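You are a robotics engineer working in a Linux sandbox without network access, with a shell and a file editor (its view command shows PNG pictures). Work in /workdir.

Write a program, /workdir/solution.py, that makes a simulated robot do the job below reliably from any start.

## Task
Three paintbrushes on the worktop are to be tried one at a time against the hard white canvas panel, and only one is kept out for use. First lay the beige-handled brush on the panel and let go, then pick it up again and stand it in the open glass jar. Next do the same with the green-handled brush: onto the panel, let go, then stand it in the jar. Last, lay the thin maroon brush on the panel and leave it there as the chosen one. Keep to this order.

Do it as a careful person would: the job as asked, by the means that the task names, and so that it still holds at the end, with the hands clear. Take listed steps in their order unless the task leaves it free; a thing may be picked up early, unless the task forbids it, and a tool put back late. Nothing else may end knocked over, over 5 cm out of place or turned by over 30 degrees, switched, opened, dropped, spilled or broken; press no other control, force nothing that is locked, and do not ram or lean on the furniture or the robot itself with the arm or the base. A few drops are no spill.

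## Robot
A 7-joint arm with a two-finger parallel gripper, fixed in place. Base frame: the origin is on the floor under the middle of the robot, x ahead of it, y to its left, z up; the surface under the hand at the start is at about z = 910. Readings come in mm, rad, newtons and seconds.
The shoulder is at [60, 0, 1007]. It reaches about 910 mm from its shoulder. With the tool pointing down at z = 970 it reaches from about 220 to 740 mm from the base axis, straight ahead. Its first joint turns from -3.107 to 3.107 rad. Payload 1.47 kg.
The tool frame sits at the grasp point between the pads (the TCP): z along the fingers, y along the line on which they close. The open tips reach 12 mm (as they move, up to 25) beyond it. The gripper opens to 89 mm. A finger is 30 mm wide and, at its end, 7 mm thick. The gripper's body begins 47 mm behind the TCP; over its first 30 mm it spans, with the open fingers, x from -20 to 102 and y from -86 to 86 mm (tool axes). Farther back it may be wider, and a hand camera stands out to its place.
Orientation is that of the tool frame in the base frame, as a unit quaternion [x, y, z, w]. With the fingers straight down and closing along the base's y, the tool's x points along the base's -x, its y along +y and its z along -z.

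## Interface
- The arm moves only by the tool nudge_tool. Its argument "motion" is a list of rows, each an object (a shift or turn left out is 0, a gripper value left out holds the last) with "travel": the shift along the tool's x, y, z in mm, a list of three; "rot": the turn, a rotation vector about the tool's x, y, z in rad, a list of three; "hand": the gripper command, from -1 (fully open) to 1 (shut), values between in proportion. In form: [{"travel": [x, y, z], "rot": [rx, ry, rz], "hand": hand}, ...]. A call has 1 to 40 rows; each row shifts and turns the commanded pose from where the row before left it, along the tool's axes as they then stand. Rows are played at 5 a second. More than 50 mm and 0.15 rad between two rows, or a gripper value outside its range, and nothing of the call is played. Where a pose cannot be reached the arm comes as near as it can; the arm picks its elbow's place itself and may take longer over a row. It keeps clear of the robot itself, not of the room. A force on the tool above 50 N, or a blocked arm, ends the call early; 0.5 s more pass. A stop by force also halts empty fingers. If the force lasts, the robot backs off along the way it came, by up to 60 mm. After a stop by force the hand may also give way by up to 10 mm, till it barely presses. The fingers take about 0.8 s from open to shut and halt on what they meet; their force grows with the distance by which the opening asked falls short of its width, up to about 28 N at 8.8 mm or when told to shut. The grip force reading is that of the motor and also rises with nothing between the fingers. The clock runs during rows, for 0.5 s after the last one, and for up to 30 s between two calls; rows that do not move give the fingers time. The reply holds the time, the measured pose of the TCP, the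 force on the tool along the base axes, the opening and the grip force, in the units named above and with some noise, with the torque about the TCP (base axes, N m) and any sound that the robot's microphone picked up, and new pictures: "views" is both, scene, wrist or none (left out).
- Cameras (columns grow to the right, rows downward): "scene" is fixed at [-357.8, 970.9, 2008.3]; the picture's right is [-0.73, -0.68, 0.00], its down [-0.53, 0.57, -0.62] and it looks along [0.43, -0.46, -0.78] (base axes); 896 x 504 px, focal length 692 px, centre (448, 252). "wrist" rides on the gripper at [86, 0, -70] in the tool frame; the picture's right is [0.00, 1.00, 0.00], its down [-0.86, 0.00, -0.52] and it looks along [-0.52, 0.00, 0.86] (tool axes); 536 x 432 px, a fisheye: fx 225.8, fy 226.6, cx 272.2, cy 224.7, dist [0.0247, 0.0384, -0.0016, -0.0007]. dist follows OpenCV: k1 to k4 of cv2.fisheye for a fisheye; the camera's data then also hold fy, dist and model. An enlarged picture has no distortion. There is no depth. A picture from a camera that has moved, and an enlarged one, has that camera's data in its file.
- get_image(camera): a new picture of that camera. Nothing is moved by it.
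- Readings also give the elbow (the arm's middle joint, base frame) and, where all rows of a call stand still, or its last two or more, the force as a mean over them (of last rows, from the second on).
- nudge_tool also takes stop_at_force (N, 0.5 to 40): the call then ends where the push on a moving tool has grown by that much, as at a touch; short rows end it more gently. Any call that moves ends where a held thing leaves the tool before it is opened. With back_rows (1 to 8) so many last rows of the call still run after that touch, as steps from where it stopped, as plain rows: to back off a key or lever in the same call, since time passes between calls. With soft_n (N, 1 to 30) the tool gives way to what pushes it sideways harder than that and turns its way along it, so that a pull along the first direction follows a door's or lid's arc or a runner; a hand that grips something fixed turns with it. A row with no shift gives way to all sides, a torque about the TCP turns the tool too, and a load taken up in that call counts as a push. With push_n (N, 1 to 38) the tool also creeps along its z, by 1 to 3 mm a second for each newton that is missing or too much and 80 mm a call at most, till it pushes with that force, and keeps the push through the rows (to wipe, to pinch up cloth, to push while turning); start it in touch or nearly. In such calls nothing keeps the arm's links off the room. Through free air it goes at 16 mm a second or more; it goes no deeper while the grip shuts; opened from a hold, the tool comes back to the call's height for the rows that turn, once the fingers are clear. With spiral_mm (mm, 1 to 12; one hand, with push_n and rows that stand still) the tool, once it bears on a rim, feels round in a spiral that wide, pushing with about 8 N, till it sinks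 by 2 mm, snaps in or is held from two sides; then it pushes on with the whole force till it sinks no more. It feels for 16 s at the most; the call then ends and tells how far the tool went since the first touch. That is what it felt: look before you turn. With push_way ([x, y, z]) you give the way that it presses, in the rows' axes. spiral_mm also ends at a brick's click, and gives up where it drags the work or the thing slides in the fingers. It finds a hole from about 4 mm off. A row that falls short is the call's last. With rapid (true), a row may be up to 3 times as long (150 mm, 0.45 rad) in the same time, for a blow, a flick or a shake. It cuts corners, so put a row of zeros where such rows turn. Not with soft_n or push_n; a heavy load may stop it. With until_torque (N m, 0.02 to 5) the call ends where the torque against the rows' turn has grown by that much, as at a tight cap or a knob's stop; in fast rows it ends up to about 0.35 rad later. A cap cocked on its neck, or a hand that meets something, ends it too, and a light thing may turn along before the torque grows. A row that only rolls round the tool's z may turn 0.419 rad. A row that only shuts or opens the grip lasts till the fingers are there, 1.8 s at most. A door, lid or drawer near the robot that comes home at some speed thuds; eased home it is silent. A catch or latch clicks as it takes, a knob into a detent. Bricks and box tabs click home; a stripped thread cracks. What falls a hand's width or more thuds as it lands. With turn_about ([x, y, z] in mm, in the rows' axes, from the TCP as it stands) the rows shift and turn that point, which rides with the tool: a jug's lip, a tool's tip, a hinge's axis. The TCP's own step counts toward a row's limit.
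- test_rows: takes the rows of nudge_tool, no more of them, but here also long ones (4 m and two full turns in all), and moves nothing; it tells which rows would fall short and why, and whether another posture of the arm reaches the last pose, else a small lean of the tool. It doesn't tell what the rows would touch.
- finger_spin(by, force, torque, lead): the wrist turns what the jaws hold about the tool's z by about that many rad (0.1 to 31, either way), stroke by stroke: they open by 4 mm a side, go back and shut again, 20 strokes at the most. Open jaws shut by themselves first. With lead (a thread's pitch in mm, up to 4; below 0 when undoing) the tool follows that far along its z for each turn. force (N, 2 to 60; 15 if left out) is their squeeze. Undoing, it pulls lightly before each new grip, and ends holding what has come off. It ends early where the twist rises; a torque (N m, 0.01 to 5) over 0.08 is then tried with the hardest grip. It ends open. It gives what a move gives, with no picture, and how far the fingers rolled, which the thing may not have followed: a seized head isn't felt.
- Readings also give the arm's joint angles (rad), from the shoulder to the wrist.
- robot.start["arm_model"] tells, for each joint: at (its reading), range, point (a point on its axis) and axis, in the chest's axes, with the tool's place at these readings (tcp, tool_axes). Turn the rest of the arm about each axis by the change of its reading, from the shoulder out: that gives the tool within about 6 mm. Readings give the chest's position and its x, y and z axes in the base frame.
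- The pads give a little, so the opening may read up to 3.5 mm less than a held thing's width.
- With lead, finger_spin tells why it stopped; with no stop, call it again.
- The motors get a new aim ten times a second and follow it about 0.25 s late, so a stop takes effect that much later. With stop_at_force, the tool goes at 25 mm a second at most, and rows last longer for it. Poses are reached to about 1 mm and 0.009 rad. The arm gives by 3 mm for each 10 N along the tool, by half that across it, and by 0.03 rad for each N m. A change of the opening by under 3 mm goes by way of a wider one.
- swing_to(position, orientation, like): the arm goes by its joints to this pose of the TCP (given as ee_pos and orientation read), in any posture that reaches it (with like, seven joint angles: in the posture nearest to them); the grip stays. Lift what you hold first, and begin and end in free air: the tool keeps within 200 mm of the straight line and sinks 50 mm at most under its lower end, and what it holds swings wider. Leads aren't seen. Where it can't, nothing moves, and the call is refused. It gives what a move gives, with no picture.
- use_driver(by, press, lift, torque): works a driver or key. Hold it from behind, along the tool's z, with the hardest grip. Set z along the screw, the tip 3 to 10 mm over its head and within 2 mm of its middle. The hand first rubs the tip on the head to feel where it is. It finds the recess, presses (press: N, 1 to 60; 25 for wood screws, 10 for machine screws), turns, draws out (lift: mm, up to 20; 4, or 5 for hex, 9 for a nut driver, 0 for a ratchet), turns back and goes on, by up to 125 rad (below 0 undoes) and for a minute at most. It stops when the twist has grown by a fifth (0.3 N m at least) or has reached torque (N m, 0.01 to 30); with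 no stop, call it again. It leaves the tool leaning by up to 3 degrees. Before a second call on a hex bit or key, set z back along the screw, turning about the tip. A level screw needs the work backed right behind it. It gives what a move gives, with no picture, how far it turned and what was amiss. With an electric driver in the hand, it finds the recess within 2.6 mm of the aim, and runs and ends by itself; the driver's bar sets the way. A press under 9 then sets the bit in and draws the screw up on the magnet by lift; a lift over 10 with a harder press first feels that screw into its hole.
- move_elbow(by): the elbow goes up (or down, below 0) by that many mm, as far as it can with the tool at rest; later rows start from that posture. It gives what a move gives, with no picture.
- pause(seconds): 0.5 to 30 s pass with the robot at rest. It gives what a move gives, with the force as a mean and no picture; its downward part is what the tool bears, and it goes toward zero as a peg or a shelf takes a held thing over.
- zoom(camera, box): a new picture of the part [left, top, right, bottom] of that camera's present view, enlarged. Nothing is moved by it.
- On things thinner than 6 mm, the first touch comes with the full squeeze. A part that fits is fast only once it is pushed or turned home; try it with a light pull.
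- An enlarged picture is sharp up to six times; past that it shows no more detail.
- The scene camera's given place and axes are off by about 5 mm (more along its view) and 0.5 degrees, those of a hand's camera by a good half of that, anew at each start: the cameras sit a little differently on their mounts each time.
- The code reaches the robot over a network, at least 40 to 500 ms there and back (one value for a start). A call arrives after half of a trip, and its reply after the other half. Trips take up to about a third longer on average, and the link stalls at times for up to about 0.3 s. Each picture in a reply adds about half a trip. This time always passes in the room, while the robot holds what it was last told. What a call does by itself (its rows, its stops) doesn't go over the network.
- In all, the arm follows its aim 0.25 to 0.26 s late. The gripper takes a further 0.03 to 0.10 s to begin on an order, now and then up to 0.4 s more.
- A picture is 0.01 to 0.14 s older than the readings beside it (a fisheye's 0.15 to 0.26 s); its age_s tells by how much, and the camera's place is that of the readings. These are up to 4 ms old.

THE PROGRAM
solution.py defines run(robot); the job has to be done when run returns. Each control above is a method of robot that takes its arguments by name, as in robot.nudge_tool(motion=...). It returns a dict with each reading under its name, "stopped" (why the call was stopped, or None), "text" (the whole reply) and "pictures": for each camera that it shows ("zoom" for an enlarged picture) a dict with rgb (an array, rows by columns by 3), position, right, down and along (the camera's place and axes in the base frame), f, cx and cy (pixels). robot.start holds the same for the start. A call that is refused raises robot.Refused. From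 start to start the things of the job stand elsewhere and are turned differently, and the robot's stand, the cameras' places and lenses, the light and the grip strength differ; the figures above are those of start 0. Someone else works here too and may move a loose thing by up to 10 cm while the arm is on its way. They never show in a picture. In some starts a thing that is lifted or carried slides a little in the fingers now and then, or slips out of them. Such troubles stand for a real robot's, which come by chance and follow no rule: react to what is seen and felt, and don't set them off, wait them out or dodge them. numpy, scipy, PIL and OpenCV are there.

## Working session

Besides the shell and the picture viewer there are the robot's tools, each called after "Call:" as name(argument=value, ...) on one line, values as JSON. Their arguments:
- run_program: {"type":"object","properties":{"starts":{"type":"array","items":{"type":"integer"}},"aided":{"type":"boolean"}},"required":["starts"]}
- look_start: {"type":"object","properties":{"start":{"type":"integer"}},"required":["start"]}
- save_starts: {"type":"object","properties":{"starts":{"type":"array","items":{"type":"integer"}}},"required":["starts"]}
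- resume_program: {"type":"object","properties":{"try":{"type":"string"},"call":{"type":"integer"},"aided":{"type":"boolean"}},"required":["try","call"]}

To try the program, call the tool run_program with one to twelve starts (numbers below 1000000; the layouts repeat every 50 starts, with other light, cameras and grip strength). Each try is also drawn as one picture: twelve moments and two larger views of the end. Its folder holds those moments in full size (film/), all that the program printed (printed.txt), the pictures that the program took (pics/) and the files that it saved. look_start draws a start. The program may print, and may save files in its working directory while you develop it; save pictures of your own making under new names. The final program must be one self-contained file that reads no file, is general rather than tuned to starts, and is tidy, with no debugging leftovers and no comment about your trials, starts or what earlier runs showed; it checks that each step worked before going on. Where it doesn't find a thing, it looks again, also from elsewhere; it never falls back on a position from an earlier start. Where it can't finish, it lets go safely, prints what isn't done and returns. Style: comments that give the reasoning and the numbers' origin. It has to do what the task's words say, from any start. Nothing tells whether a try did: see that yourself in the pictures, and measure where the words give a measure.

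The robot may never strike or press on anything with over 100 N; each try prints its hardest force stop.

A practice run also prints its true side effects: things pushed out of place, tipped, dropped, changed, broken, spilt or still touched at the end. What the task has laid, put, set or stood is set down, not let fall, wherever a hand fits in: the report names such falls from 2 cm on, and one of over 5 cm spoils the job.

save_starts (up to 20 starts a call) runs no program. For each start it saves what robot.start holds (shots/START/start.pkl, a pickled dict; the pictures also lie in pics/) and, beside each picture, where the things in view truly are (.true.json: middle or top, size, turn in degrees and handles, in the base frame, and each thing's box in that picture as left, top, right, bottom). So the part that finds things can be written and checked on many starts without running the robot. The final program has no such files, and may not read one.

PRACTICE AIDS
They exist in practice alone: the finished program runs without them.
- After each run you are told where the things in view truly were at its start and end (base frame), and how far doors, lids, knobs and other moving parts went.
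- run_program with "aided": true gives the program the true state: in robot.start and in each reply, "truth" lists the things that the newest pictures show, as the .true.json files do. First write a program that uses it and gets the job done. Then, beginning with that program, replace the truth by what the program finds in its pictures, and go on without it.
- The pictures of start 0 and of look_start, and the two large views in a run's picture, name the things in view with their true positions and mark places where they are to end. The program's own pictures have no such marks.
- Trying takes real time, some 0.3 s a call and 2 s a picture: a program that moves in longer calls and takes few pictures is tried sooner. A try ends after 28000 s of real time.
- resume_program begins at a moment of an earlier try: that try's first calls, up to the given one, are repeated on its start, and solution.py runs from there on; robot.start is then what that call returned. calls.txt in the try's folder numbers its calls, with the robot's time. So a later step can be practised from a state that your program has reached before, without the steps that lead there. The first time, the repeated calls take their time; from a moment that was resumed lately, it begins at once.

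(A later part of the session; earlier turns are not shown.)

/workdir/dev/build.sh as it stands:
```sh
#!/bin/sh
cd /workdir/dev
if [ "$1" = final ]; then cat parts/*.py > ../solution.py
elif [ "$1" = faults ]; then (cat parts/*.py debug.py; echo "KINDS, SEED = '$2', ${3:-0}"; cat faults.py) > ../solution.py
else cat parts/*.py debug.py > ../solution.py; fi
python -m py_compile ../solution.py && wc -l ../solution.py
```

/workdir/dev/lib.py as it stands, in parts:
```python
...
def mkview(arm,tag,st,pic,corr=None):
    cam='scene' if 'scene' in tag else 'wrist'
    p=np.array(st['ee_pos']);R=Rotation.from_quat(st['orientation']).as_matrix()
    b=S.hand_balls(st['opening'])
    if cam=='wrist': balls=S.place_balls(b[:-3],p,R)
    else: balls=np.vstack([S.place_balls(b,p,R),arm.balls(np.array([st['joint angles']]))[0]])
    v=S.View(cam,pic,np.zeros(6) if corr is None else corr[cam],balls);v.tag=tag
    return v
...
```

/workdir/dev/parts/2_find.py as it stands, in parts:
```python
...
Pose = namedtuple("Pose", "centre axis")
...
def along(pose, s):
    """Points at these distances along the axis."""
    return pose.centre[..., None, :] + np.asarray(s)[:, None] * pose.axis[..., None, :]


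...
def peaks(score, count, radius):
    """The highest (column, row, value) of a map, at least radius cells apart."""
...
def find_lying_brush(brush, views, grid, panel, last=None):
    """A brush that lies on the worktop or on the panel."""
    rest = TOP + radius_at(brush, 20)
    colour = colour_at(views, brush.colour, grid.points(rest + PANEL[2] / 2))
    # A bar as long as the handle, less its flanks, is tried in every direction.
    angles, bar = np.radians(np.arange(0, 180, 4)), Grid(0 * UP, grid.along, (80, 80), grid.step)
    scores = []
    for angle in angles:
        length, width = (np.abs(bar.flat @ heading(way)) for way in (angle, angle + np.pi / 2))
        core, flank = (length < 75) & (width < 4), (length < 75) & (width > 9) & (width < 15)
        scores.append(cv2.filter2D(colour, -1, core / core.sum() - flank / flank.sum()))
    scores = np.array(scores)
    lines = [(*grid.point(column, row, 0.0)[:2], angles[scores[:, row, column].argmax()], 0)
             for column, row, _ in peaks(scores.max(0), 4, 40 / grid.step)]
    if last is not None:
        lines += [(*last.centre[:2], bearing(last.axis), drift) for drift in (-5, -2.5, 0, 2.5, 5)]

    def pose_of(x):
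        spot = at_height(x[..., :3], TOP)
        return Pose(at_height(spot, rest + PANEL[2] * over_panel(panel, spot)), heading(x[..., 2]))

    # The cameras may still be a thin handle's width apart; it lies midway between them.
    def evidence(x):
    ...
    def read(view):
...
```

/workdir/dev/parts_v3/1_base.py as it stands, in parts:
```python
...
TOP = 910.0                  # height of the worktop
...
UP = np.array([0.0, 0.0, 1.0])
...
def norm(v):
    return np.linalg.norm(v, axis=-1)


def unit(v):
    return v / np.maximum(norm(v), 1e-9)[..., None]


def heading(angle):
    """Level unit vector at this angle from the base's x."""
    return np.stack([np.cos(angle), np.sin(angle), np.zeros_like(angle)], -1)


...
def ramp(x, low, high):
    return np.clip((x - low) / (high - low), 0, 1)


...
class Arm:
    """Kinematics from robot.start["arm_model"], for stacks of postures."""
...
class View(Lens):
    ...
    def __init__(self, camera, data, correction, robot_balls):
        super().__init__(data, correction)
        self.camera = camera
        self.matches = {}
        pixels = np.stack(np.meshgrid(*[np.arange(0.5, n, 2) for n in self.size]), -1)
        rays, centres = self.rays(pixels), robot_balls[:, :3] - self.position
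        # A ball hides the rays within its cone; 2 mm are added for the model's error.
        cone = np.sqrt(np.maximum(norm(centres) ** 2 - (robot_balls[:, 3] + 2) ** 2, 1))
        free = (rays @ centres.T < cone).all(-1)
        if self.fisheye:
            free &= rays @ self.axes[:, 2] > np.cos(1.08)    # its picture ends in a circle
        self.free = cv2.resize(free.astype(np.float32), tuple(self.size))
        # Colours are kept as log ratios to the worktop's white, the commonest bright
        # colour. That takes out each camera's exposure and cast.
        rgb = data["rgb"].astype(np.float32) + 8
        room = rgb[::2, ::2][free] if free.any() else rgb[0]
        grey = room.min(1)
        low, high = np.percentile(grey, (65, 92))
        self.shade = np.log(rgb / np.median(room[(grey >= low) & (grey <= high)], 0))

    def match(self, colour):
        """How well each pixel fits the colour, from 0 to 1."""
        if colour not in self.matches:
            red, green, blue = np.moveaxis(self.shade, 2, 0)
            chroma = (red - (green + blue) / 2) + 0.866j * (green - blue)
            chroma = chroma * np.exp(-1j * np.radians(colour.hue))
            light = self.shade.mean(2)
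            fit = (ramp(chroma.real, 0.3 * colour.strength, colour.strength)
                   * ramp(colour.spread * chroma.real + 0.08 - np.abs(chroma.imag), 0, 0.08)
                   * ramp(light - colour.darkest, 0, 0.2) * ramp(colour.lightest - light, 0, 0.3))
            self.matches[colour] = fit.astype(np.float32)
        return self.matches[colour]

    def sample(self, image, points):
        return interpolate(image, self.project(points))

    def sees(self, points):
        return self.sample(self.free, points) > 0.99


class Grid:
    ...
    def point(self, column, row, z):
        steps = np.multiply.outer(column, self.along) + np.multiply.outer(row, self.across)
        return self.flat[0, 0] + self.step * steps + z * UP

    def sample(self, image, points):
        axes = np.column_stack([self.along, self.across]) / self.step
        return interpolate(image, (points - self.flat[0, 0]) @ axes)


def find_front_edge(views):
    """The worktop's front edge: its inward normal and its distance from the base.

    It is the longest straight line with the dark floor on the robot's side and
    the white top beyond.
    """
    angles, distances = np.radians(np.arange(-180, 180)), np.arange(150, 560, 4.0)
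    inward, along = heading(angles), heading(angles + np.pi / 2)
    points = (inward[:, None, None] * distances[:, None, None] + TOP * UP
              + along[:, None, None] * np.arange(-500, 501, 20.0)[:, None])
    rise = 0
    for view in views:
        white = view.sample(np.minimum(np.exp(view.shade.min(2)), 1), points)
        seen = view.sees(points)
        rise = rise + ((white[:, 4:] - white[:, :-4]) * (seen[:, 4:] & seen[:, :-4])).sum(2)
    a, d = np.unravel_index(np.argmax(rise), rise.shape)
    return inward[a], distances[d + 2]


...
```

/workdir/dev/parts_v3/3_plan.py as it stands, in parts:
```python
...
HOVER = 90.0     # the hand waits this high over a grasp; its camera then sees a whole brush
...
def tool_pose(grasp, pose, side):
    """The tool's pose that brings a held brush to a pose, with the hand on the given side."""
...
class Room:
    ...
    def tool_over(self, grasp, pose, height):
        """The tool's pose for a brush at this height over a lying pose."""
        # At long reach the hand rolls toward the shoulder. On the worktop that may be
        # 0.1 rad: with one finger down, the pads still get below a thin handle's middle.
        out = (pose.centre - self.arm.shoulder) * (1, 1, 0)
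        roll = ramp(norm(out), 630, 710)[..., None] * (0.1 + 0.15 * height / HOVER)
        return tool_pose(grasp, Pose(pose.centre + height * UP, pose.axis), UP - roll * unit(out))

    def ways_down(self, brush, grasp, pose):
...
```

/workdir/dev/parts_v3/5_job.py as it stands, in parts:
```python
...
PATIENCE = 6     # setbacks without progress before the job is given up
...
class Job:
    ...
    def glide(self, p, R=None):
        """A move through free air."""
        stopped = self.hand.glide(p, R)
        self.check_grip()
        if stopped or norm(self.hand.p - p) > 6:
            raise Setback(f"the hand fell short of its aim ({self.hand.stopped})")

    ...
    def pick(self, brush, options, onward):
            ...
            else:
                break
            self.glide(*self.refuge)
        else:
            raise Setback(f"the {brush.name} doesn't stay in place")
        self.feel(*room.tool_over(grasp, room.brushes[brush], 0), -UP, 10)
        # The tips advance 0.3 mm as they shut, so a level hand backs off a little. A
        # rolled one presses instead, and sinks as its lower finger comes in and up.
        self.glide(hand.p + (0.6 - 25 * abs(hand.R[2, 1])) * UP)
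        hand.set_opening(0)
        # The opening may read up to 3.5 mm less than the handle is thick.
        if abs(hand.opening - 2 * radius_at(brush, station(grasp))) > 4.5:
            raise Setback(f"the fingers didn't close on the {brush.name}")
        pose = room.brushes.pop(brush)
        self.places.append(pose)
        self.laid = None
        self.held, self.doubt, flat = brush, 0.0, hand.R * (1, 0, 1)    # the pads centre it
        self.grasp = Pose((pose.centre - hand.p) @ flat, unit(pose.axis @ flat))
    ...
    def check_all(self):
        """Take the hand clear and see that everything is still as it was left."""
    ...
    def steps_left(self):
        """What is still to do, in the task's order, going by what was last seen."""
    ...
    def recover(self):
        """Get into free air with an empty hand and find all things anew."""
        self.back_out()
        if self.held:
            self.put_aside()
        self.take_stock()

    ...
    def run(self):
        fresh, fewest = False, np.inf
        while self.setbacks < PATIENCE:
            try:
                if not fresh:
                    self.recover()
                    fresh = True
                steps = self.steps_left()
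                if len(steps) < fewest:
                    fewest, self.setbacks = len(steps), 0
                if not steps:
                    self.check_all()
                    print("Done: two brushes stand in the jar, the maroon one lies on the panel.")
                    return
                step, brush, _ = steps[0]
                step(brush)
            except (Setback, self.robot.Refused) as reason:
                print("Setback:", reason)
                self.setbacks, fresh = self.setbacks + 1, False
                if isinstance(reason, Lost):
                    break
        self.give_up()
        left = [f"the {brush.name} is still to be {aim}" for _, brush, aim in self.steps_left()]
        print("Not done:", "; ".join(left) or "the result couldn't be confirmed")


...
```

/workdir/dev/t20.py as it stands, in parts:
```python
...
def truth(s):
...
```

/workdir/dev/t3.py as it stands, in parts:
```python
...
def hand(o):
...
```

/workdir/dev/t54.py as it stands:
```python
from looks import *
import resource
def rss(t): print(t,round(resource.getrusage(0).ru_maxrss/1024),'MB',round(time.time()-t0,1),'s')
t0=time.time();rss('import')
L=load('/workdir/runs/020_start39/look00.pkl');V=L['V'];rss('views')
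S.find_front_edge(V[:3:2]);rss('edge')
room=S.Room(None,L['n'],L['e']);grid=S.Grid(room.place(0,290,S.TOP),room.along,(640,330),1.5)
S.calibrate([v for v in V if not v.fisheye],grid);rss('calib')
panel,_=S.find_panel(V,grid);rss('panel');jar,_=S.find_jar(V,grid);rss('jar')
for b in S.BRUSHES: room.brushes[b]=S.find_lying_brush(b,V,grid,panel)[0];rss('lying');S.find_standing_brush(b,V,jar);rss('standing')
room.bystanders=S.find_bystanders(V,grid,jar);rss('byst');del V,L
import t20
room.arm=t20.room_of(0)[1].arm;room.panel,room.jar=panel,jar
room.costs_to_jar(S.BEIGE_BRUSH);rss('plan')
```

```bash
cd /workdir/dev; export OMP_NUM_THREADS=1; rm -rf parts_v4; cp -r parts parts_v4; python - <<'E'
def edit(p,*pairs):
    s=open(p).read()
    for old,new in pairs:
        assert s.count(old)==1,old
        s=s.replace(old,new)
    open(p,'w').write(s)
edit('parts/1_base.py',
('''        free = (rays @ centres.T < cone).all(-1)
''','''        free = np.array([(row @ centres.T < cone).all(-1) for row in rays])
'''),
('''            self.matches[colour] = fit.astype(np.float32)
''','''            self.matches = {colour: fit.astype(np.float32)}    # one at a time spares memory
'''),
('''    inward, along = heading(angles), heading(angles + np.pi / 2)
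    points = (inward[:, None, None] * distances[:, None, None] + TOP * UP
              + along[:, None, None] * np.arange(-500, 501, 20.0)[:, None])
    rise = 0
    for view in views:
        white = view.sample(np.minimum(np.exp(view.shade.min(2)), 1), points)
        seen = view.sees(points)
        rise = rise + ((white[:, 4:] - white[:, :-4]) * (seen[:, 4:] & seen[:, :-4])).sum(2)
    a, d = np.unravel_index(np.argmax(rise), rise.shape)
    return inward[a], distances[d + 2]
''','''    rise = np.zeros((len(angles), len(distances) - 4))
    for view in views:
        whiteness = np.minimum(np.exp(view.shade.min(2)), 1)
        for a, angle in enumerate(angles):
            points = (heading(angle) * distances[:, None, None] + TOP * UP
                      + heading(angle + np.pi / 2) * np.arange(-500, 501, 20.0)[:, None])
            white, seen = view.sample(whiteness, points), view.sees(points)
            rise[a] += ((white[4:] - white[:-4]) * (seen[4:] & seen[:-4])).sum(1)
    a, d = np.unravel_index(np.argmax(rise), rise.shape)
    return heading(angles[a]), distances[d + 2]
'''))
edit('parts/2_find.py',
('''    scores = []
    for angle in angles:
''','''    fit, turn = np.full(colour.shape, -1.0), np.zeros(colour.shape)
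    for angle in angles:
'''),
('''        scores.append(cv2.filter2D(colour, -1, core / core.sum() - flank / flank.sum()))
    scores = np.array(scores)
    lines = [(*grid.point(column, row, 0.0)[:2], angles[scores[:, row, column].argmax()], 0)
             for column, row, _ in peaks(scores.max(0), 4, 40 / grid.step)]
''','''        new = cv2.filter2D(colour, -1, core / core.sum() - flank / flank.sum())
        fit, turn = np.maximum(fit, new), np.where(new > fit, angle, turn)
    lines = [(*grid.point(column, row, 0.0)[:2], turn[row, column], 0)
             for column, row, _ in peaks(fit, 4, 40 / grid.step)]
'''))
edit('parts/3_plan.py',
('''        # At long reach the hand rolls toward the shoulder. On the worktop that may be
        # 0.1 rad: with one finger down, the pads still get below a thin handle's middle.
        out = (pose.centre - self.arm.shoulder) * (1, 1, 0)
        roll = ramp(norm(out), 630, 710)[..., None] * (0.1 + 0.15 * height / HOVER)
        return tool_pose(grasp, Pose(pose.centre + height * UP, pose.axis), UP - roll * unit(out))
''','''        # Upright, the hand reaches 698 mm from the shoulder on the worktop and 666 mm at
        # HOVER; each 0.1 rad of roll toward the shoulder adds 26 mm. Past 0.3 rad the
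        # upper pad would no longer get below a thin handle's middle.
        out = (pose.centre - self.arm.shoulder) * (1, 1, 0)
        roll = (np.interp(norm(out), (630, 710, 770), (0, 0.1, 0.3))
                + 0.15 * ramp(norm(out), 630, 710) * height / HOVER)[..., None]
        return tool_pose(grasp, Pose(pose.centre + height * UP, pose.axis), UP - roll * unit(out))
'''))
edit('parts/5_job.py',
('''        self.glide(hand.p + (0.6 - 25 * abs(hand.R[2, 1])) * UP)
''','''        self.glide(hand.p + np.interp(abs(hand.R[2, 1]), (0, 0.1, 0.3), (0.6, -1.9, -4.3)) * UP)
'''),
('''        fresh, fewest = False, np.inf
        while self.setbacks < PATIENCE:
            try:
                if not fresh:
                    self.recover()
                    fresh = True
                steps = self.steps_left()
                if len(steps) < fewest:
                    fewest, self.setbacks = len(steps), 0
                if not steps:
                    self.check_all()
                    print("Done: two brushes stand in the jar, the maroon one lies on the panel.")
                    return
                step, brush, _ = steps[0]
                step(brush)
            except (Setback, self.robot.Refused) as reason:
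                print("Setback:", reason)
                self.setbacks, fresh = self.setbacks + 1, False
''','''        unsure, fewest = True, np.inf
        while self.setbacks < PATIENCE:
            try:
                if unsure:
                    self.recover()
                steps = self.steps_left()
                if len(steps) < fewest:
                    fewest, self.setbacks = len(steps), 0
                if not steps:
                    if not unsure:    # else the survey has just shown all of it
                        self.check_all()
                    print("Done: two brushes stand in the jar, the maroon one lies on the panel.")
                    return
                step, brush, _ = steps[0]
                step(brush)
                unsure = False
            except (Setback, self.robot.Refused) as reason:
                print("Setback:", reason)
                self.setbacks, unsure = self.setbacks + 1, True
'''))
E
python t54.py | tr '\n' ';'; python - <<'E'
import sys;sys.path.insert(0,'/workdir/dev')
from lib import *
import t20,importlib.util
sp=importlib.util.spec_from_file_location('old','/tmp/old_built.py');O=importlib.util.module_from_spec(sp);sp.loader.exec_module(O)
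for s in (0,3,7,12):
    st,T=t20.truth(s);arm=S.Arm(st);V=[mkview(arm,c,st,st['pictures'][c]) for c in('scene','wrist')]
    print(S.find_front_edge(V),O.find_front_edge(V))
E
./build.sh; awk 'length>100' parts/*.py | wc -l
(while true; do echo "$(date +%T) $(free -m | awk 'NR==2{print $3}') $(ps -eo rss,args --sort=-rss | grep -i python | grep -v grep | head -8 | awk '{printf "%d ", $1/1024}')"; sleep 5; done > /tmp/mem.log 2>&1 &) 
```

```text
import 92 MB 0.0 s;views 232 MB 0.6 s;edge 232 MB 1.2 s;calib 309 MB 6.1 s;panel 309 MB 11.8 s;jar 309 MB 14.3 s;lying 309 MB 19.5 s;standing 309 MB 21.4 s;lying 309 MB 26.5 s;standing 309 MB 28.3 s;lying 309 MB 32.5 s;standing 309 MB 34.0 s;byst 311 MB 43.4 s;plan 311 MB 55.9 s;(array([0.70710678, 0.70710678, 0.        ]), np.float64(290.0)) (array([0.70710678, 0.70710678, 0.        ]), np.float64(290.0))
(array([0.70710678, 0.70710678, 0.        ]), np.float64(322.0)) (array([0.70710678, 0.70710678, 0.        ]), np.float64(322.0))
(array([0.70710678, 0.70710678, 0.        ]), np.float64(274.0)) (array([0.70710678, 0.70710678, 0.        ]), np.float64(274.0))
(array([0.70710678, 0.70710678, 0.        ]), np.float64(274.0)) (array([0.70710678, 0.70710678, 0.        ]), np.float64(274.0))
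1745 ../solution.py
0
```

Call:
run_program(starts=[44,45,47,94])

```text
start 44: the program ran to its end; ended at 435 s after 275 calls; force stops 0; side effects: none; picture: runs/023_start44/film.png
truly, at the start (base frame, mm): flat paintbrush middle [113.0, 573.0, 917.0], turned 163.0 degrees; small canvas panel middle [328.0, 362.0, 912.0], turned -13.0 degrees; brush jar top [240.0, 752.0, 914.0], turned 36.0 degrees; flat paintbrush middle [213.0, 665.0, 917.0], turned 135.0 degrees; short maroon paintbrush middle [499.0, 596.0, 914.0], turned 149.0 degrees; rubber stamp middle [462.0, 214.0, 949.0], turned -45.0 degrees; ink pad middle [550.0, 310.0, 918.0], turned -45.0 degrees; top sink unit drawer middle [395.0, 489.0, 787.0], slid to 0.0 (shut 0.0, open 475.0); green paint pump head middle [702.0, 511.0, 1095.0], slid to -0.0 (shut 0.0, open 20.0); water mister middle [405.0, 752.0, 1022.0], turned -125.0 degrees; water mister trigger middle [423.0, 777.0, 1090.0], turned to -0.0 degrees (shut 0.0, open 20.0)
truly, at the end (base frame, mm): flat paintbrush middle [220.0, 761.0, 1023.0], turned 155.0 degrees; small canvas panel middle [323.0, 360.0, 912.0], turned -13.0 degrees; flat paintbrush middle [256.0, 737.0, 1025.0], turned -70.0 degrees; short maroon paintbrush middle [323.0, 357.0, 918.0], turned 113.0 degrees; glass jar middle [240.0, 752.0, 961.0], turned 36.0 degrees; water mister trigger middle [423.0, 777.0, 1090.0], turned to -0.0 degrees (shut 0.0, open 20.0); water mister middle [405.0, 752.0, 1022.0], turned -125.0 degrees; top sink unit drawer middle [395.0, 489.0, 787.0], slid to 0.0 (shut 0.0, open 475.0)
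truly, parts that move: top sink unit drawer slides from 0 (shut) to 475 (open) mm: 0 at the start, 0 to 0 on the way, 0 at the end; green paint pump head slides from 0 (shut) to 20 (open) mm: -0 at the start, -0 to -0 on the way, -0 at the end; water mister trigger turns from 0 (shut) to 20 (open) degrees: -0 at the start, -0 to -0 on the way, -0 at the end; second sink unit drawer slides from 0 (shut) to 475 (open) mm: 0 at the start, 0 to 0 on the way, 0 at the end; tap spout turns from 0 (shut) to 60 (open) degrees: 0 at the start, 0 to 0 on the way, 0 at the end
431 Done: two brushes stand in the jar, the maroon one lies on the panel.

start 45: the program ran to its end; ended at 419 s after 276 calls; force stops 0; side effects: none; picture: runs/023_start45/film.png
truly, at the start (base frame, mm): flat paintbrush middle [377.0, 415.0, 917.0], turned 112.0 degrees; small canvas panel middle [457.0, 64.0, 912.0], turned 126.0 degrees; flat paintbrush middle [501.0, 314.0, 917.0], turned 106.0 degrees; short maroon paintbrush middle [668.0, 139.0, 914.0], turned 92.0 degrees; rubber stamp middle [428.0, -175.0, 949.0], turned -90.0 degrees; ink pad middle [558.0, -170.0, 918.0], turned -90.0 degrees; green paint pump head middle [702.0, -135.0, 1095.0], slid to -0.0 (shut 0.0, open 20.0)
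truly, at the end (base frame, mm): flat paintbrush middle [662.0, 325.0, 1023.0], turned 54.0 degrees; small canvas panel middle [457.0, 65.0, 912.0], turned 126.0 degrees; flat paintbrush middle [643.0, 285.0, 1024.0], turned -133.0 degrees; short maroon paintbrush middle [455.0, 63.0, 918.0], turned 70.0 degrees; glass jar middle [652.0, 305.0, 961.0], turned 153.0 degrees; water mister trigger middle [798.0, 251.0, 1090.0], turned to -0.0 degrees (shut 0.0, open 20.0); water mister middle [768.0, 245.0, 1022.0], turned -170.0 degrees; mixing cup middle [723.0, 95.0, 936.0], turned 90.0 degrees; green paint pump head middle [702.0, -135.0, 1095.0], slid to -0.0 (shut 0.0, open 20.0); rubber stamp middle [428.0, -175.0, 949.0], turned -90.0 degrees; top sink unit drawer middle [575.0, 67.0, 787.0], slid to 0.0 (shut 0.0, open 475.0)
truly, parts that move: green paint pump head slides from 0 (shut) to 20 (open) mm: -0 at the start, -0 to -0 on the way, -0 at the end; water mister trigger turns from 0 (shut) to 20 (open) degrees: -0 at the start, -0 to -0 on the way, -0 at the end; top sink unit drawer slides from 0 (shut) to 475 (open) mm: 0 at the start, 0 to 0 on the way, 0 at the end; second sink unit drawer slides from 0 (shut) to 475 (open) mm: 0 at the start, 0 to 0 on the way, 0 at the end
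416 Done: two brushes stand in the jar, the maroon one lies on the panel.

start 47: the program ran to its end; ended at 459 s after 275 calls; force stops 0; side effects: none; picture: runs/023_start47/film.png
truly, at the start (base frame, mm): flat paintbrush middle [80.0, 486.0, 917.0], turned 135.0 degrees; small canvas panel middle [303.0, 313.0, 912.0], turned -135.0 degrees; brush jar top [179.0, 712.0, 914.0], turned 3.0 degrees; flat paintbrush middle [103.0, 549.0, 917.0], turned 147.0 degrees; short maroon paintbrush middle [350.0, 481.0, 914.0], turned 90.0 degrees; rubber stamp middle [426.0, 179.0, 949.0], turned -45.0 degrees; ink pad middle [515.0, 274.0, 918.0], turned -45.0 degrees; top sink unit drawer middle [359.0, 453.0, 787.0], slid to 0.0 (shut 0.0, open 475.0); glass jar middle [179.0, 712.0, 961.0], turned 3.0 degrees
truly, at the end (base frame, mm): flat paintbrush middle [166.0, 730.0, 1023.0], turned 127.0 degrees; small canvas panel middle [307.0, 313.0, 912.0], turned -137.0 degrees; brush jar top [179.0, 712.0, 914.0], turned 3.0 degrees; flat paintbrush middle [194.0, 696.0, 1025.0], turned -75.0 degrees; short maroon paintbrush middle [309.0, 312.0, 918.0], turned 98.0 degrees; glass jar middle [179.0, 712.0, 961.0], turned 3.0 degrees; water mister trigger middle [387.0, 741.0, 1090.0], turned to -0.0 degrees (shut 0.0, open 20.0); water mister middle [370.0, 716.0, 1022.0], turned -125.0 degrees; mixing cup middle [485.0, 573.0, 936.0], turned 135.0 degrees; rubber stamp middle [426.0, 179.0, 949.0], turned -45.0 degrees; top sink unit drawer middle [359.0, 453.0, 787.0], slid to 0.0 (shut 0.0, open 475.0)
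truly, parts that move: top sink unit drawer slides from 0 (shut) to 475 (open) mm: 0 at the start, 0 to 0 on the way, 0 at the end; water mister trigger turns from 0 (shut) to 20 (open) degrees: -0 at the start, -0 to -0 on the way, -0 at the end; green paint pump head slides from 0 (shut) to 20 (open) mm: -0 at the start, -0 to -0 on the way, -0 at the end; second sink unit drawer slides from 0 (shut) to 475 (open) mm: 0 at the start, 0 to 0 on the way, 0 at the end; tap spout turns from 0 (shut) to 60 (open) degrees: 0 at the start, 0 to 0 on the way, 0 at the end
455 Done: two brushes stand in the jar, the maroon one lies on the panel.

start 94: the program ran to its end; ended at 439 s after 274 calls; force stops 0; side effects: none; picture: runs/023_start94/film.png
truly, at the start (base frame, mm): flat paintbrush middle [113.0, 573.0, 917.0], turned 163.0 degrees; small canvas panel middle [328.0, 362.0, 912.0], turned -13.0 degrees; brush jar top [240.0, 752.0, 914.0], turned 36.0 degrees; flat paintbrush middle [213.0, 665.0, 917.0], turned 135.0 degrees; short maroon paintbrush middle [499.0, 596.0, 914.0], turned 149.0 degrees; rubber stamp middle [462.0, 214.0, 949.0], turned -45.0 degrees; ink pad middle [550.0, 310.0, 918.0], turned -45.0 degrees; green paint pump head middle [702.0, 511.0, 1095.0], slid to -0.0 (shut 0.0, open 20.0); top sink unit drawer middle [395.0, 489.0, 787.0], slid to 0.0 (shut 0.0, open 475.0); green paint pump middle [717.0, 526.0, 988.0], turned -45.0 degrees; water mister middle [405.0, 752.0, 1022.0], turned -125.0 degrees; mixing cup middle [554.0, 689.0, 936.0], turned 135.0 degrees; water mister trigger middle [423.0, 777.0, 1090.0], turned to -0.0 degrees (shut 0.0, open 20.0)
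truly, at the end (base frame, mm): flat paintbrush middle [223.0, 766.0, 1023.0], turned 133.0 degrees; small canvas panel middle [327.0, 362.0, 912.0], turned -13.0 degrees; flat paintbrush middle [255.0, 737.0, 1024.0], turned -67.0 degrees; short maroon paintbrush middle [329.0, 359.0, 918.0], turned 113.0 degrees; glass jar middle [240.0, 753.0, 961.0], turned 36.0 degrees; water mister trigger middle [423.0, 777.0, 1090.0], turned to -0.0 degrees (shut 0.0, open 20.0); water mister middle [405.0, 752.0, 1022.0], turned -125.0 degrees; rubber stamp middle [462.0, 214.0, 949.0], turned -45.0 degrees; top sink unit drawer middle [395.0, 489.0, 787.0], slid to 0.0 (shut 0.0, open 475.0)
truly, parts that move: green paint pump head slides from 0 (shut) to 20 (open) mm: -0 at the start, -0 to -0 on the way, -0 at the end; top sink unit drawer slides from 0 (shut) to 475 (open) mm: 0 at the start, 0 to 0 on the way, 0 at the end; water mister trigger turns from 0 (shut) to 20 (open) degrees: -0 at the start, -0 to -0 on the way, -0 at the end; second sink unit drawer slides from 0 (shut) to 475 (open) mm: 0 at the start, 0 to 0 on the way, 0 at the end; tap spout turns from 0 (shut) to 60 (open) degrees: 0 at the start, 0 to 0 on the way, 0 at the end
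435 Done: two brushes stand in the jar, the maroon one lies on the panel.
```

```bash
cd /workdir/runs; sort -k2 -n /tmp/mem.log | tail -2; for s in 44 94; do sed -n '/TRY_ON_PANEL maroon/,/CHECK_ALL/p' 023_start$s/log.txt | grep -E "nudge|held" | cut -c1-125; echo; done; for s in 44 45 47 94; do echo -n "$s standing: "; grep standing_brush 023_start$s/log.txt | tail -6 | awk '{printf "%s %s; ",$3,$4}'; echo; done
```

```text
02:47:07 1431 315 297 293 293 17 14 14 14 
02:47:12 1435 310 307 305 304 17 14 14 14 
 362.8   nudge [260.3 678.4 1122.5] F [-0.4 -0.1 -0.2] open 31.6 0.0 
 385.8   nudge [479.3 602.9 938.5] F [-0.8 0.3 0.5] open 32.2 0.3 stopped in row 11: TOUCH
 390.8   nudge [479.4 603.1 936.1] F [-0.5 -0.4 2.5] open 9.3 27.3 
 395.4   held_brush maroo 0.85 station 18 (slid 1) pivot -0.5 yaw 148 tilt 1
 400.5   held_brush maroo 0.86 station 20 (slid -2) pivot -1.3 yaw 113 tilt 1
 406.1   held_brush maroo 0.86 station 20 (slid -0) pivot 0.2 yaw 112 tilt 0
 417.3   nudge [315.7 376.3 940.3] F [0.0 -0.8 0.7] open 8.7 28.0 stopped in row 14: TOUCH
 420.0   nudge [315.6 376.0 940.3] F [-0.7 -0.2 -0.7] open 31.5 0.2 

 367.0   nudge [264.7 662.6 1111.1] F [0.1 0.4 -0.9] open 32.1 0.0 
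 387.8   nudge [481.8 603.8 938.4] F [-0.5 0.4 -0.6] open 32.1 0.1 stopped in row 7: TOUCH
 392.9   nudge [480.8 603.4 936.7] F [-1.2 -0.9 3.2] open 9.4 27.6 
 397.6   held_brush maroo 0.88 station 21 (slid -2) pivot -0.7 yaw 148 tilt 1
 402.9   held_brush maroo 0.85 station 19 (slid 2) pivot -0.3 yaw 114 tilt 0
 409.0   held_brush maroo 0.86 station 20 (slid -0) pivot -0.1 yaw 113 tilt 0
 420.6   nudge [321.0 377.1 941.2] F [0.1 0.2 0.5] open 9.4 27.8 stopped in row 13: TOUCH
 423.4   nudge [321.0 377.2 941.2] F [-0.1 -0.8 -0.3] open 32.0 0.1 

44 standing: beige 1.72; beige 2.03; beige 2.06; green 1.33; beige 1.86; green 0.73; 
45 standing: beige 2.63; beige 2.61; beige 2.61; green 1.42; beige 2.12; green 0.32; 
47 standing: beige 1.83; beige 1.91; beige 1.93; green 1.37; beige 1.75; green 0.55; 
94 standing: beige 1.87; beige 2.07; beige 2.02; green 1.27; beige 1.99; green 0.69; 
```

```bash
cd /workdir/dev; rm -rf parts_v5; cp -r parts parts_v5; ./build.sh final; md5sum ../solution.py; : > /tmp/mem.log
```

```text
1670 ../solution.py
1b8afcfc769445e6520a398754d6d124  ../solution.py
```

Call:
run_program(starts=[200,201,202,203,204,205,206,207,208,209])

```text
start 200: the program ran to its end; ended at 378 s after 276 calls; force stops 0; side effects: none; picture: runs/024_start200/film.png
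truly, at the start (base frame, mm): flat paintbrush middle [91.0, 490.0, 917.0], turned 130.0 degrees; small canvas panel middle [304.0, 317.0, 912.0], turned -154.0 degrees; brush jar top [319.0, 538.0, 914.0], turned 53.0 degrees; flat paintbrush middle [116.0, 579.0, 917.0], turned 126.0 degrees; short maroon paintbrush middle [484.0, 439.0, 914.0], turned 174.0 degrees; glass jar middle [319.0, 538.0, 961.0], turned 53.0 degrees; water mister trigger middle [387.0, 671.0, 1090.0], turned to -0.0 degrees (shut 0.0, open 20.0); water mister middle [370.0, 646.0, 1022.0], turned -125.0 degrees
truly, at the end (base frame, mm): flat paintbrush middle [310.0, 559.0, 1023.0], turned 105.0 degrees; small canvas panel middle [306.0, 323.0, 912.0], turned -151.0 degrees; flat paintbrush middle [324.0, 517.0, 1024.0], turned -97.0 degrees; short maroon paintbrush middle [308.0, 322.0, 918.0], turned 155.0 degrees; glass jar middle [319.0, 538.0, 961.0], turned 53.0 degrees; water mister trigger middle [387.0, 671.0, 1090.0], turned to -0.0 degrees (shut 0.0, open 20.0); water mister middle [370.0, 646.0, 1022.0], turned -125.0 degrees; rubber stamp middle [426.0, 108.0, 949.0], turned -45.0 degrees; ink pad middle [515.0, 203.0, 918.0], turned -45.0 degrees
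truly, parts that move: water mister trigger turns from 0 (shut) to 20 (open) degrees: -0 at the start, -0 to -0 on the way, -0 at the end; green paint pump head slides from 0 (shut) to 20 (open) mm: -0 at the start, -0 to -0 on the way, -0 at the end
Done: two brushes stand in the jar, the maroon one lies on the panel.

start 201: the program ran to its end; ended at 432 s after 275 calls; force stops 0; side effects: none; picture: runs/024_start201/film.png
truly, at the start (base frame, mm): flat paintbrush middle [140.0, 390.0, 917.0], turned 161.0 degrees; small canvas panel middle [375.0, 291.0, 912.0], turned -135.0 degrees; brush jar top [238.0, 727.0, 914.0], turned -155.0 degrees; flat paintbrush middle [276.0, 501.0, 917.0], turned 158.0 degrees; short maroon paintbrush middle [509.0, 414.0, 914.0], turned -76.0 degrees; water mister middle [441.0, 646.0, 1022.0], turned -125.0 degrees; water mister trigger middle [458.0, 671.0, 1090.0], turned to -0.0 degrees (shut 0.0, open 20.0); mixing cup middle [558.0, 551.0, 936.0], turned 135.0 degrees; glass jar middle [238.0, 727.0, 961.0], turned -155.0 degrees; green paint pump head middle [706.0, 373.0, 1095.0], slid to -0.0 (shut 0.0, open 20.0); lid middle [354.0, 778.0, 917.0], turned 135.0 degrees; ink pad middle [585.0, 203.0, 918.0], turned -45.0 degrees; rubber stamp middle [497.0, 108.0, 949.0], turned -45.0 degrees; mixing cup middle [669.0, 513.0, 936.0], turned 135.0 degrees; green paint pump middle [721.0, 388.0, 988.0], turned -45.0 degrees
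truly, at the end (base frame, mm): flat paintbrush middle [222.0, 743.0, 1023.0], turned 125.0 degrees; small canvas panel middle [385.0, 292.0, 912.0], turned -135.0 degrees; brush jar top [238.0, 727.0, 914.0], turned -155.0 degrees; flat paintbrush middle [251.0, 709.0, 1024.0], turned -71.0 degrees; short maroon paintbrush middle [381.0, 291.0, 918.0], turned -80.0 degrees; water mister trigger middle [458.0, 671.0, 1090.0], turned to -0.0 degrees (shut 0.0, open 20.0); water mister middle [441.0, 646.0, 1022.0], turned -125.0 degrees; glass jar middle [238.0, 727.0, 961.0], turned -155.0 degrees
truly, parts that move: water mister trigger turns from 0 (shut) to 20 (open) degrees: -0 at the start, -0 to -0 on the way, -0 at the end; green paint pump head slides from 0 (shut) to 20 (open) mm: -0 at the start, -0 to -0 on the way, -0 at the end; tap spout turns from 0 (shut) to 60 (open) degrees: 0 at the start, 0 to 0 on the way, 0 at the end; top sink unit drawer slides from 0 (shut) to 475 (open) mm: 0 at the start, 0 to 0 on the way, 0 at the end; tap lever turns from 0 (shut) to 40 (open) degrees: -0 at the start, -0 to -0 on the way, -0 at the end
Done: two brushes stand in the jar, the maroon one lies on the panel.

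start 202: the program ran to its end; ended at 366 s after 273 calls; force stops 0; side effects: none; picture: runs/024_start202/film.png
truly, at the start (base frame, mm): flat paintbrush middle [43.0, 462.0, 917.0], turned 139.0 degrees; small canvas panel middle [320.0, 304.0, 912.0], turned 109.0 degrees; brush jar top [161.0, 709.0, 914.0], turned 6.0 degrees; flat paintbrush middle [107.0, 580.0, 917.0], turned 163.0 degrees; short maroon paintbrush middle [425.0, 464.0, 914.0], turned 143.0 degrees; rubber stamp middle [462.0, 144.0, 949.0], turned -45.0 degrees; green paint pump head middle [616.0, 412.0, 1095.0], slid to -0.0 (shut 0.0, open 20.0); ink pad middle [550.0, 239.0, 918.0], turned -45.0 degrees; green paint pump middle [631.0, 427.0, 988.0], turned -45.0 degrees; mixing cup middle [468.0, 590.0, 936.0], turned 135.0 degrees; mixing cup middle [579.0, 552.0, 936.0], turned 135.0 degrees
truly, at the end (base frame, mm): flat paintbrush middle [147.0, 726.0, 1023.0], turned 127.0 degrees; small canvas panel middle [320.0, 302.0, 912.0], turned 110.0 degrees; flat paintbrush middle [177.0, 694.0, 1025.0], turned -68.0 degrees; short maroon paintbrush middle [323.0, 300.0, 918.0], turned 165.0 degrees; glass jar middle [161.0, 709.0, 961.0], turned 6.0 degrees; water mister middle [405.0, 681.0, 1022.0], turned -125.0 degrees; mixing cup middle [468.0, 590.0, 936.0], turned 135.0 degrees; green paint pump head middle [616.0, 412.0, 1095.0], slid to -0.0 (shut 0.0, open 20.0)
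truly, parts that move: green paint pump head slides from 0 (shut) to 20 (open) mm: -0 at the start, -0 to -0 on the way, -0 at the end; water mister trigger turns from 0 (shut) to 20 (open) degrees: -0 at the start, -0 to -0 on the way, -0 at the end; tap spout turns from 0 (shut) to 60 (open) degrees: 0 at the start, 0 to 0 on the way, 0 at the end; tap lever turns from 0 (shut) to 40 (open) degrees: -0 at the start, -0 to -0 on the way, -0 at the end
Done: two brushes stand in the jar, the maroon one lies on the panel.

start 203: the program ran to its end; ended at 470 s after 275 calls; force stops 0; side effects: none; picture: runs/024_start203/film.png
truly, at the start (base frame, mm): flat paintbrush middle [142.0, 523.0, 917.0], turned 143.0 degrees; small canvas panel middle [373.0, 378.0, 912.0], turned -107.0 degrees; brush jar top [187.0, 731.0, 914.0], turned 82.0 degrees; flat paintbrush middle [208.0, 590.0, 917.0], turned 135.0 degrees; short maroon paintbrush middle [546.0, 473.0, 914.0], turned 139.0 degrees; rubber stamp middle [462.0, 144.0, 949.0], turned -45.0 degrees; ink pad middle [550.0, 239.0, 918.0], turned -45.0 degrees; green paint pump head middle [697.0, 435.0, 1095.0], slid to -0.0 (shut 0.0, open 20.0); water mister trigger middle [423.0, 706.0, 1090.0], turned to -0.0 degrees (shut 0.0, open 20.0); water mister middle [405.0, 681.0, 1022.0], turned -125.0 degrees; top sink unit drawer middle [395.0, 418.0, 787.0], slid to 0.0 (shut 0.0, open 475.0); green paint pump middle [712.0, 450.0, 988.0], turned -45.0 degrees; mixing cup middle [549.0, 613.0, 936.0], turned 135.0 degrees; mixing cup middle [660.0, 576.0, 936.0], turned 135.0 degrees
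truly, at the end (base frame, mm): flat paintbrush middle [169.0, 745.0, 1023.0], turned 132.0 degrees; small canvas panel middle [378.0, 381.0, 912.0], turned -107.0 degrees; flat paintbrush middle [199.0, 713.0, 1024.0], turned -73.0 degrees; short maroon paintbrush middle [378.0, 380.0, 918.0], turned 128.0 degrees; glass jar middle [187.0, 731.0, 961.0], turned 82.0 degrees; water mister trigger middle [423.0, 706.0, 1090.0], turned to -0.0 degrees (shut 0.0, open 20.0); water mister middle [405.0, 681.0, 1022.0], turned -125.0 degrees
truly, parts that move: green paint pump head slides from 0 (shut) to 20 (open) mm: -0 at the start, -0 to -0 on the way, -0 at the end; water mister trigger turns from 0 (shut) to 20 (open) degrees: -0 at the start, -0 to -0 on the way, -0 at the end; top sink unit drawer slides from 0 (shut) to 475 (open) mm: 0 at the start, 0 to 0 on the way, 0 at the end; second sink unit drawer slides from 0 (shut) to 475 (open) mm: 0 at the start, 0 to 0 on the way, 0 at the end; tap spout turns from 0 (shut) to 60 (open) degrees: 0 at the start, 0 to 0 on the way, 0 at the end; tap lever turns from 0 (shut) to 40 (open) degrees: -0 at the start, -0 to -0 on the way, -0 at the end
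Done: two brushes stand in the jar, the maroon one lies on the panel.

start 204: the program ran to its end; ended at 499 s after 276 calls; force stops 0; side effects: none; picture: runs/024_start204/film.png
truly, at the start (base frame, mm): flat paintbrush middle [323.0, 339.0, 917.0], turned 83.0 degrees; small canvas panel middle [382.0, 40.0, 912.0], turned -70.0 degrees; flat paintbrush middle [440.0, 368.0, 917.0], turned 90.0 degrees; short maroon paintbrush middle [608.0, 30.0, 914.0], turned 15.0 degrees; green paint pump head middle [677.0, -87.0, 1095.0], slid to -0.0 (shut 0.0, open 20.0); rubber stamp middle [378.0, -175.0, 949.0], turned -90.0 degrees; glass jar middle [554.0, 143.0, 961.0], turned -56.0 degrees; ink pad middle [508.0, -170.0, 918.0], turned -90.0 degrees; green paint pump middle [698.0, -87.0, 988.0], turned -90.0 degrees
truly, at the end (base frame, mm): flat paintbrush middle [569.0, 159.0, 1023.0], turned 45.0 degrees; small canvas panel middle [381.0, 41.0, 912.0], turned -70.0 degrees; flat paintbrush middle [576.0, 148.0, 1025.0], turned 41.0 degrees; short maroon paintbrush middle [380.0, 43.0, 918.0], turned -125.0 degrees; glass jar middle [554.0, 143.0, 961.0], turned -56.0 degrees; green paint pump head middle [677.0, -87.0, 1095.0], slid to -0.0 (shut 0.0, open 20.0); rubber stamp middle [378.0, -175.0, 949.0], turned -90.0 degrees; ink pad middle [508.0, -170.0, 918.0], turned -90.0 degrees; water mister trigger middle [748.0, 251.0, 1090.0], turned to -0.0 degrees (shut 0.0, open 20.0); water mister middle [718.0, 245.0, 1022.0], turned -170.0 degrees; mixing cup middle [698.0, 143.0, 936.0], turned 90.0 degrees; green paint pump middle [698.0, -87.0, 988.0], turned -90.0 degrees; mixing cup middle [750.0, 38.0, 936.0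], turned 90.0 degrees
truly, parts that move: green paint pump head slides from 0 (shut) to 20 (open) mm: -0 at the start, -0 to -0 on the way, -0 at the end; water mister trigger turns from 0 (shut) to 20 (open) degrees: -0 at the start, -0 to -0 on the way, -0 at the end
Done: two brushes stand in the jar, the maroon one lies on the panel.

start 205: the program ran to its end; ended at 366 s after 274 calls; force stops 0; side effects: none; picture: runs/024_start205/film.png
truly, at the start (base frame, mm): flat paintbrush middle [93.0, 475.0, 917.0], turned 135.0 degrees; small canvas panel middle [324.0, 327.0, 912.0], turned -4.0 degrees; brush jar top [214.0, 783.0, 914.0], turned 44.0 degrees; flat paintbrush middle [212.0, 574.0, 917.0], turned 10.0 degrees; short maroon paintbrush middle [474.0, 474.0, 914.0], turned 130.0 degrees
truly, at the end (base frame, mm): flat paintbrush middle [202.0, 765.0, 1023.0], turned -130.0 degrees; small canvas panel middle [324.0, 327.0, 912.0], turned -4.0 degrees; brush jar top [214.0, 783.0, 914.0], turned 44.0 degrees; flat paintbrush middle [236.0, 787.0, 1025.0], turned -14.0 degrees; short maroon paintbrush middle [322.0, 328.0, 918.0], turned 123.0 degrees; water mister trigger middle [458.0, 741.0, 1090.0], turned to -0.0 degrees (shut 0.0, open 20.0); water mister middle [441.0, 716.0, 1022.0], turned -125.0 degrees; glass jar middle [214.0, 783.0, 961.0], turned 44.0 degrees; mixing cup middle [498.0, 561.0, 936.0], turned 135.0 degrees
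truly, parts that move: water mister trigger turns from 0 (shut) to 20 (open) degrees: -0 at the start, -0 to -0 on the way, -0 at the end; green paint pump head slides from 0 (shut) to 20 (open) mm: -0 at the start, -0 to -0 on the way, -0 at the end; top sink unit drawer slides from 0 (shut) to 475 (open) mm: 0 at the start, 0 to 0 on the way, 0 at the end; second sink unit drawer slides from 0 (shut) to 475 (open) mm: 0 at the start, 0 to 0 on the way, 0 at the end; tap spout turns from 0 (shut) to 60 (open) degrees: 0 at the start, 0 to 0 on the way, 0 at the end; tap lever turns from 0 (shut) to 40 (open) degrees: -0 at the start, -0 to -0 on the way, -0 at the end
Done: two brushes stand in the jar, the maroon one lies on the panel.

start 206: the program ran to its end; ended at 418 s after 273 calls; force stops 0; side effects: none; picture: runs/024_start206/film.png
truly, at the start (base frame, mm): flat paintbrush middle [217.0, 483.0, 917.0], turned 50.0 degrees; small canvas panel middle [321.0, 355.0, 912.0], turned 100.0 degrees; brush jar top [272.0, 713.0, 914.0], turned -14.0 degrees; flat paintbrush middle [155.0, 648.0, 917.0], turned 116.0 degrees; short maroon paintbrush middle [404.0, 503.0, 914.0], turned 135.0 degrees; rubber stamp middle [462.0, 214.0, 949.0], turned -45.0 degrees; ink pad middle [550.0, 310.0, 918.0], turned -45.0 degrees
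truly, at the end (base frame, mm): flat paintbrush middle [293.0, 719.0, 1023.0], turned 8.0 degrees; small canvas panel middle [319.0, 350.0, 912.0], turned 101.0 degrees; brush jar top [272.0, 713.0, 914.0], turned -14.0 degrees; flat paintbrush middle [250.0, 711.0, 1024.0], turned 167.0 degrees; short maroon paintbrush middle [318.0, 350.0, 918.0], turned 156.0 degrees; glass jar middle [272.0, 713.0, 961.0], turned -14.0 degrees; water mister trigger middle [423.0, 777.0, 1090.0], turned to -0.0 degrees (shut 0.0, open 20.0); water mister middle [405.0, 752.0, 1022.0], turned -125.0 degrees; mixing cup middle [477.0, 611.0, 936.0], turned 135.0 degrees; green paint pump head middle [624.0, 433.0, 1095.0], slid to -0.0 (shut 0.0, open 20.0); rubber stamp middle [462.0, 214.0, 949.0], turned -45.0 degrees; ink pad middle [550.0, 310.0, 918.0], turned -45.0 degrees
truly, parts that move: green paint pump head slides from 0 (shut) to 20 (open) mm: -0 at the start, -0 to -0 on the way, -0 at the end; water mister trigger turns from 0 (shut) to 20 (open) degrees: -0 at the start, -0 to -0 on the way, -0 at the end
Done: two brushes stand in the jar, the maroon one lies on the panel.

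start 207: the program ran to its end; ended at 548 s after 362 calls; force stops 0; side effects: none; picture: runs/024_start207/film.png
truly, at the start (base frame, mm): flat paintbrush middle [58.0, 444.0, 917.0], turned 176.0 degrees; small canvas panel middle [322.0, 298.0, 912.0], turned -81.0 degrees; brush jar top [459.0, 739.0, 914.0], turned -140.0 degrees; flat paintbrush middle [187.0, 569.0, 917.0], turned 135.0 degrees; short maroon paintbrush middle [459.0, 466.0, 914.0], turned 91.0 degrees; water mister middle [370.0, 646.0, 1022.0], turned -125.0 degrees
truly, at the end (base frame, mm): flat paintbrush middle [476.0, 726.0, 1023.0], turned -29.0 degrees; small canvas panel middle [323.0, 300.0, 912.0], turned -81.0 degrees; brush jar top [459.0, 739.0, 914.0], turned -140.0 degrees; flat paintbrush middle [335.0, 293.0, 921.0], turned 154.0 degrees; short maroon paintbrush middle [459.0, 466.0, 914.0], turned 91.0 degrees; rubber stamp middle [426.0, 108.0, 949.0], turned -45.0 degrees; ink pad middle [515.0, 203.0, 918.0], turned -45.0 degrees; water mister trigger middle [387.0, 671.0, 1090.0], turned to -0.0 degrees (shut 0.0, open 20.0); water mister middle [370.0, 646.0, 1022.0], turned -125.0 degrees; green paint pump head middle [677.0, 415.0, 1095.0], slid to -0.0 (shut 0.0, open 20.0)
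truly, parts that move: water mister trigger turns from 0 (shut) to 20 (open) degrees: -0 at the start, -0 to -0 on the way, -0 at the end; green paint pump head slides from 0 (shut) to 20 (open) mm: -0 at the start, -0 to -0 on the way, -0 at the end
Setback: no free way for the arm
Setback: no free way for the arm
Setback: no free way for the arm
Setback: no free way for the arm
Setback: no free way for the arm
Setback: no free way for the arm
Not done: the green brush is still to be stood in the jar; the maroon brush is still to be laid on the panel

start 208: the program ran to its end; ended at 403 s after 285 calls; force stops 0; side effects: none; picture: runs/024_start208/film.png
truly, at the start (base frame, mm): flat paintbrush middle [1.0, 552.0, 917.0], turned 126.0 degrees; small canvas panel middle [233.0, 328.0, 912.0], turned 29.0 degrees; brush jar top [149.0, 634.0, 914.0], turned 18.0 degrees; flat paintbrush middle [111.0, 564.0, 917.0], turned 135.0 degrees; short maroon paintbrush middle [383.0, 407.0, 914.0], turned -74.0 degrees; green paint pump head middle [600.0, 409.0, 1095.0], slid to -0.0 (shut 0.0, open 20.0); rubber stamp middle [391.0, 144.0, 949.0], turned -45.0 degrees; water mister middle [334.0, 681.0, 1022.0], turned -125.0 degrees; ink pad middle [479.0, 239.0, 918.0], turned -45.0 degrees; glass jar middle [149.0, 634.0, 961.0], turned 18.0 degrees; mixing cup middle [453.0, 587.0, 936.0], turned 135.0 degrees; cream paint bottle middle [498.0, 597.0, 1478.0], turned -36.0 degrees; dark blue paint bottle middle [419.0, 659.0, 1476.0], turned -61.0 degrees; green paint pump middle [615.0, 424.0, 988.0], turned -45.0 degrees; mixing cup middle [564.0, 549.0, 936.0], turned 135.0 degrees
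truly, at the end (base frame, mm): flat paintbrush middle [143.0, 656.0, 1023.0], turned 108.0 degrees; small canvas panel middle [235.0, 328.0, 912.0], turned 25.0 degrees; flat paintbrush middle [154.0, 613.0, 1025.0], turned -50.0 degrees; short maroon paintbrush middle [238.0, 326.0, 918.0], turned -26.0 degrees; glass jar middle [149.0, 634.0, 961.0], turned 18.0 degrees; water mister middle [334.0, 681.0, 1022.0], turned -125.0 degrees; mixing cup middle [453.0, 587.0, 936.0], turned 135.0 degrees
truly, parts that move: green paint pump head slides from 0 (shut) to 20 (open) mm: -0 at the start, -0 to -0 on the way, -0 at the end; water mister trigger turns from 0 (shut) to 20 (open) degrees: -0 at the start, -0 to -0 on the way, -0 at the end
Done: two brushes stand in the jar, the maroon one lies on the panel.

start 209: the program ran to its end; ended at 427 s after 273 calls; force stops 0; side effects: none; picture: runs/024_start209/film.png
truly, at the start (base frame, mm): flat paintbrush middle [105.0, 387.0, 917.0], turned 140.0 degrees; small canvas panel middle [315.0, 231.0, 912.0], turned -135.0 degrees; flat paintbrush middle [156.0, 467.0, 917.0], turned 135.0 degrees; short maroon paintbrush middle [372.0, 405.0, 914.0], turned 103.0 degrees; glass jar middle [136.0, 596.0, 961.0], turned 164.0 degrees
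truly, at the end (base frame, mm): flat paintbrush middle [131.0, 617.0, 1023.0], turned 104.0 degrees; small canvas panel middle [320.0, 232.0, 912.0], turned -135.0 degrees; flat paintbrush middle [143.0, 617.0, 1025.0], turned 98.0 degrees; short maroon paintbrush middle [321.0, 229.0, 918.0], turned 99.0 degrees; glass jar middle [136.0, 596.0, 961.0], turned 164.0 degrees; water mister middle [441.0, 646.0, 1022.0], turned -125.0 degrees; mixing cup middle [498.0, 491.0, 936.0], turned 135.0 degrees
truly, parts that move: water mister trigger turns from 0 (shut) to 20 (open) degrees: -0 at the start, -0 to -0 on the way, -0 at the end; tap spout turns from 0 (shut) to 60 (open) degrees: 0 at the start, 0 to 0 on the way, 0 at the end; green paint pump head slides from 0 (shut) to 20 (open) mm: -0 at the start, -0 to -0 on the way, -0 at the end
Done: two brushes stand in the jar, the maroon one lies on the panel.
```

```bash
cd /workdir/runs; sort -k2 -n /tmp/mem.log | tr -d '\0' | tail -1; pkill -f "sleep 5"; ps -eo pid,args | grep "mem.log" | grep -v grep | awk '{print $1}' | xargs -r kill; cd 024_start207/pics; python - <<'E'
import glob
from PIL import Image
f=sorted(glob.glob('*wrist.png'))
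W=Image.new('RGB',(400*4,322+225))
for j,n in enumerate((16,17,18,19)):
    W.paste(Image.open(f[n]).convert('RGB').resize((400,322)),(400*j,0))
    z=f"{int(f[n][:3])+1:03d}_zoom.png"
    im=Image.open(z).convert('RGB'); im.thumbnail((400,225)); W.paste(im,(400*j,322))
W.save('/workdir/dev/m.png')
E
```

```text
03:01:55 2951 319 316 315 303 303 296 292 292 
```

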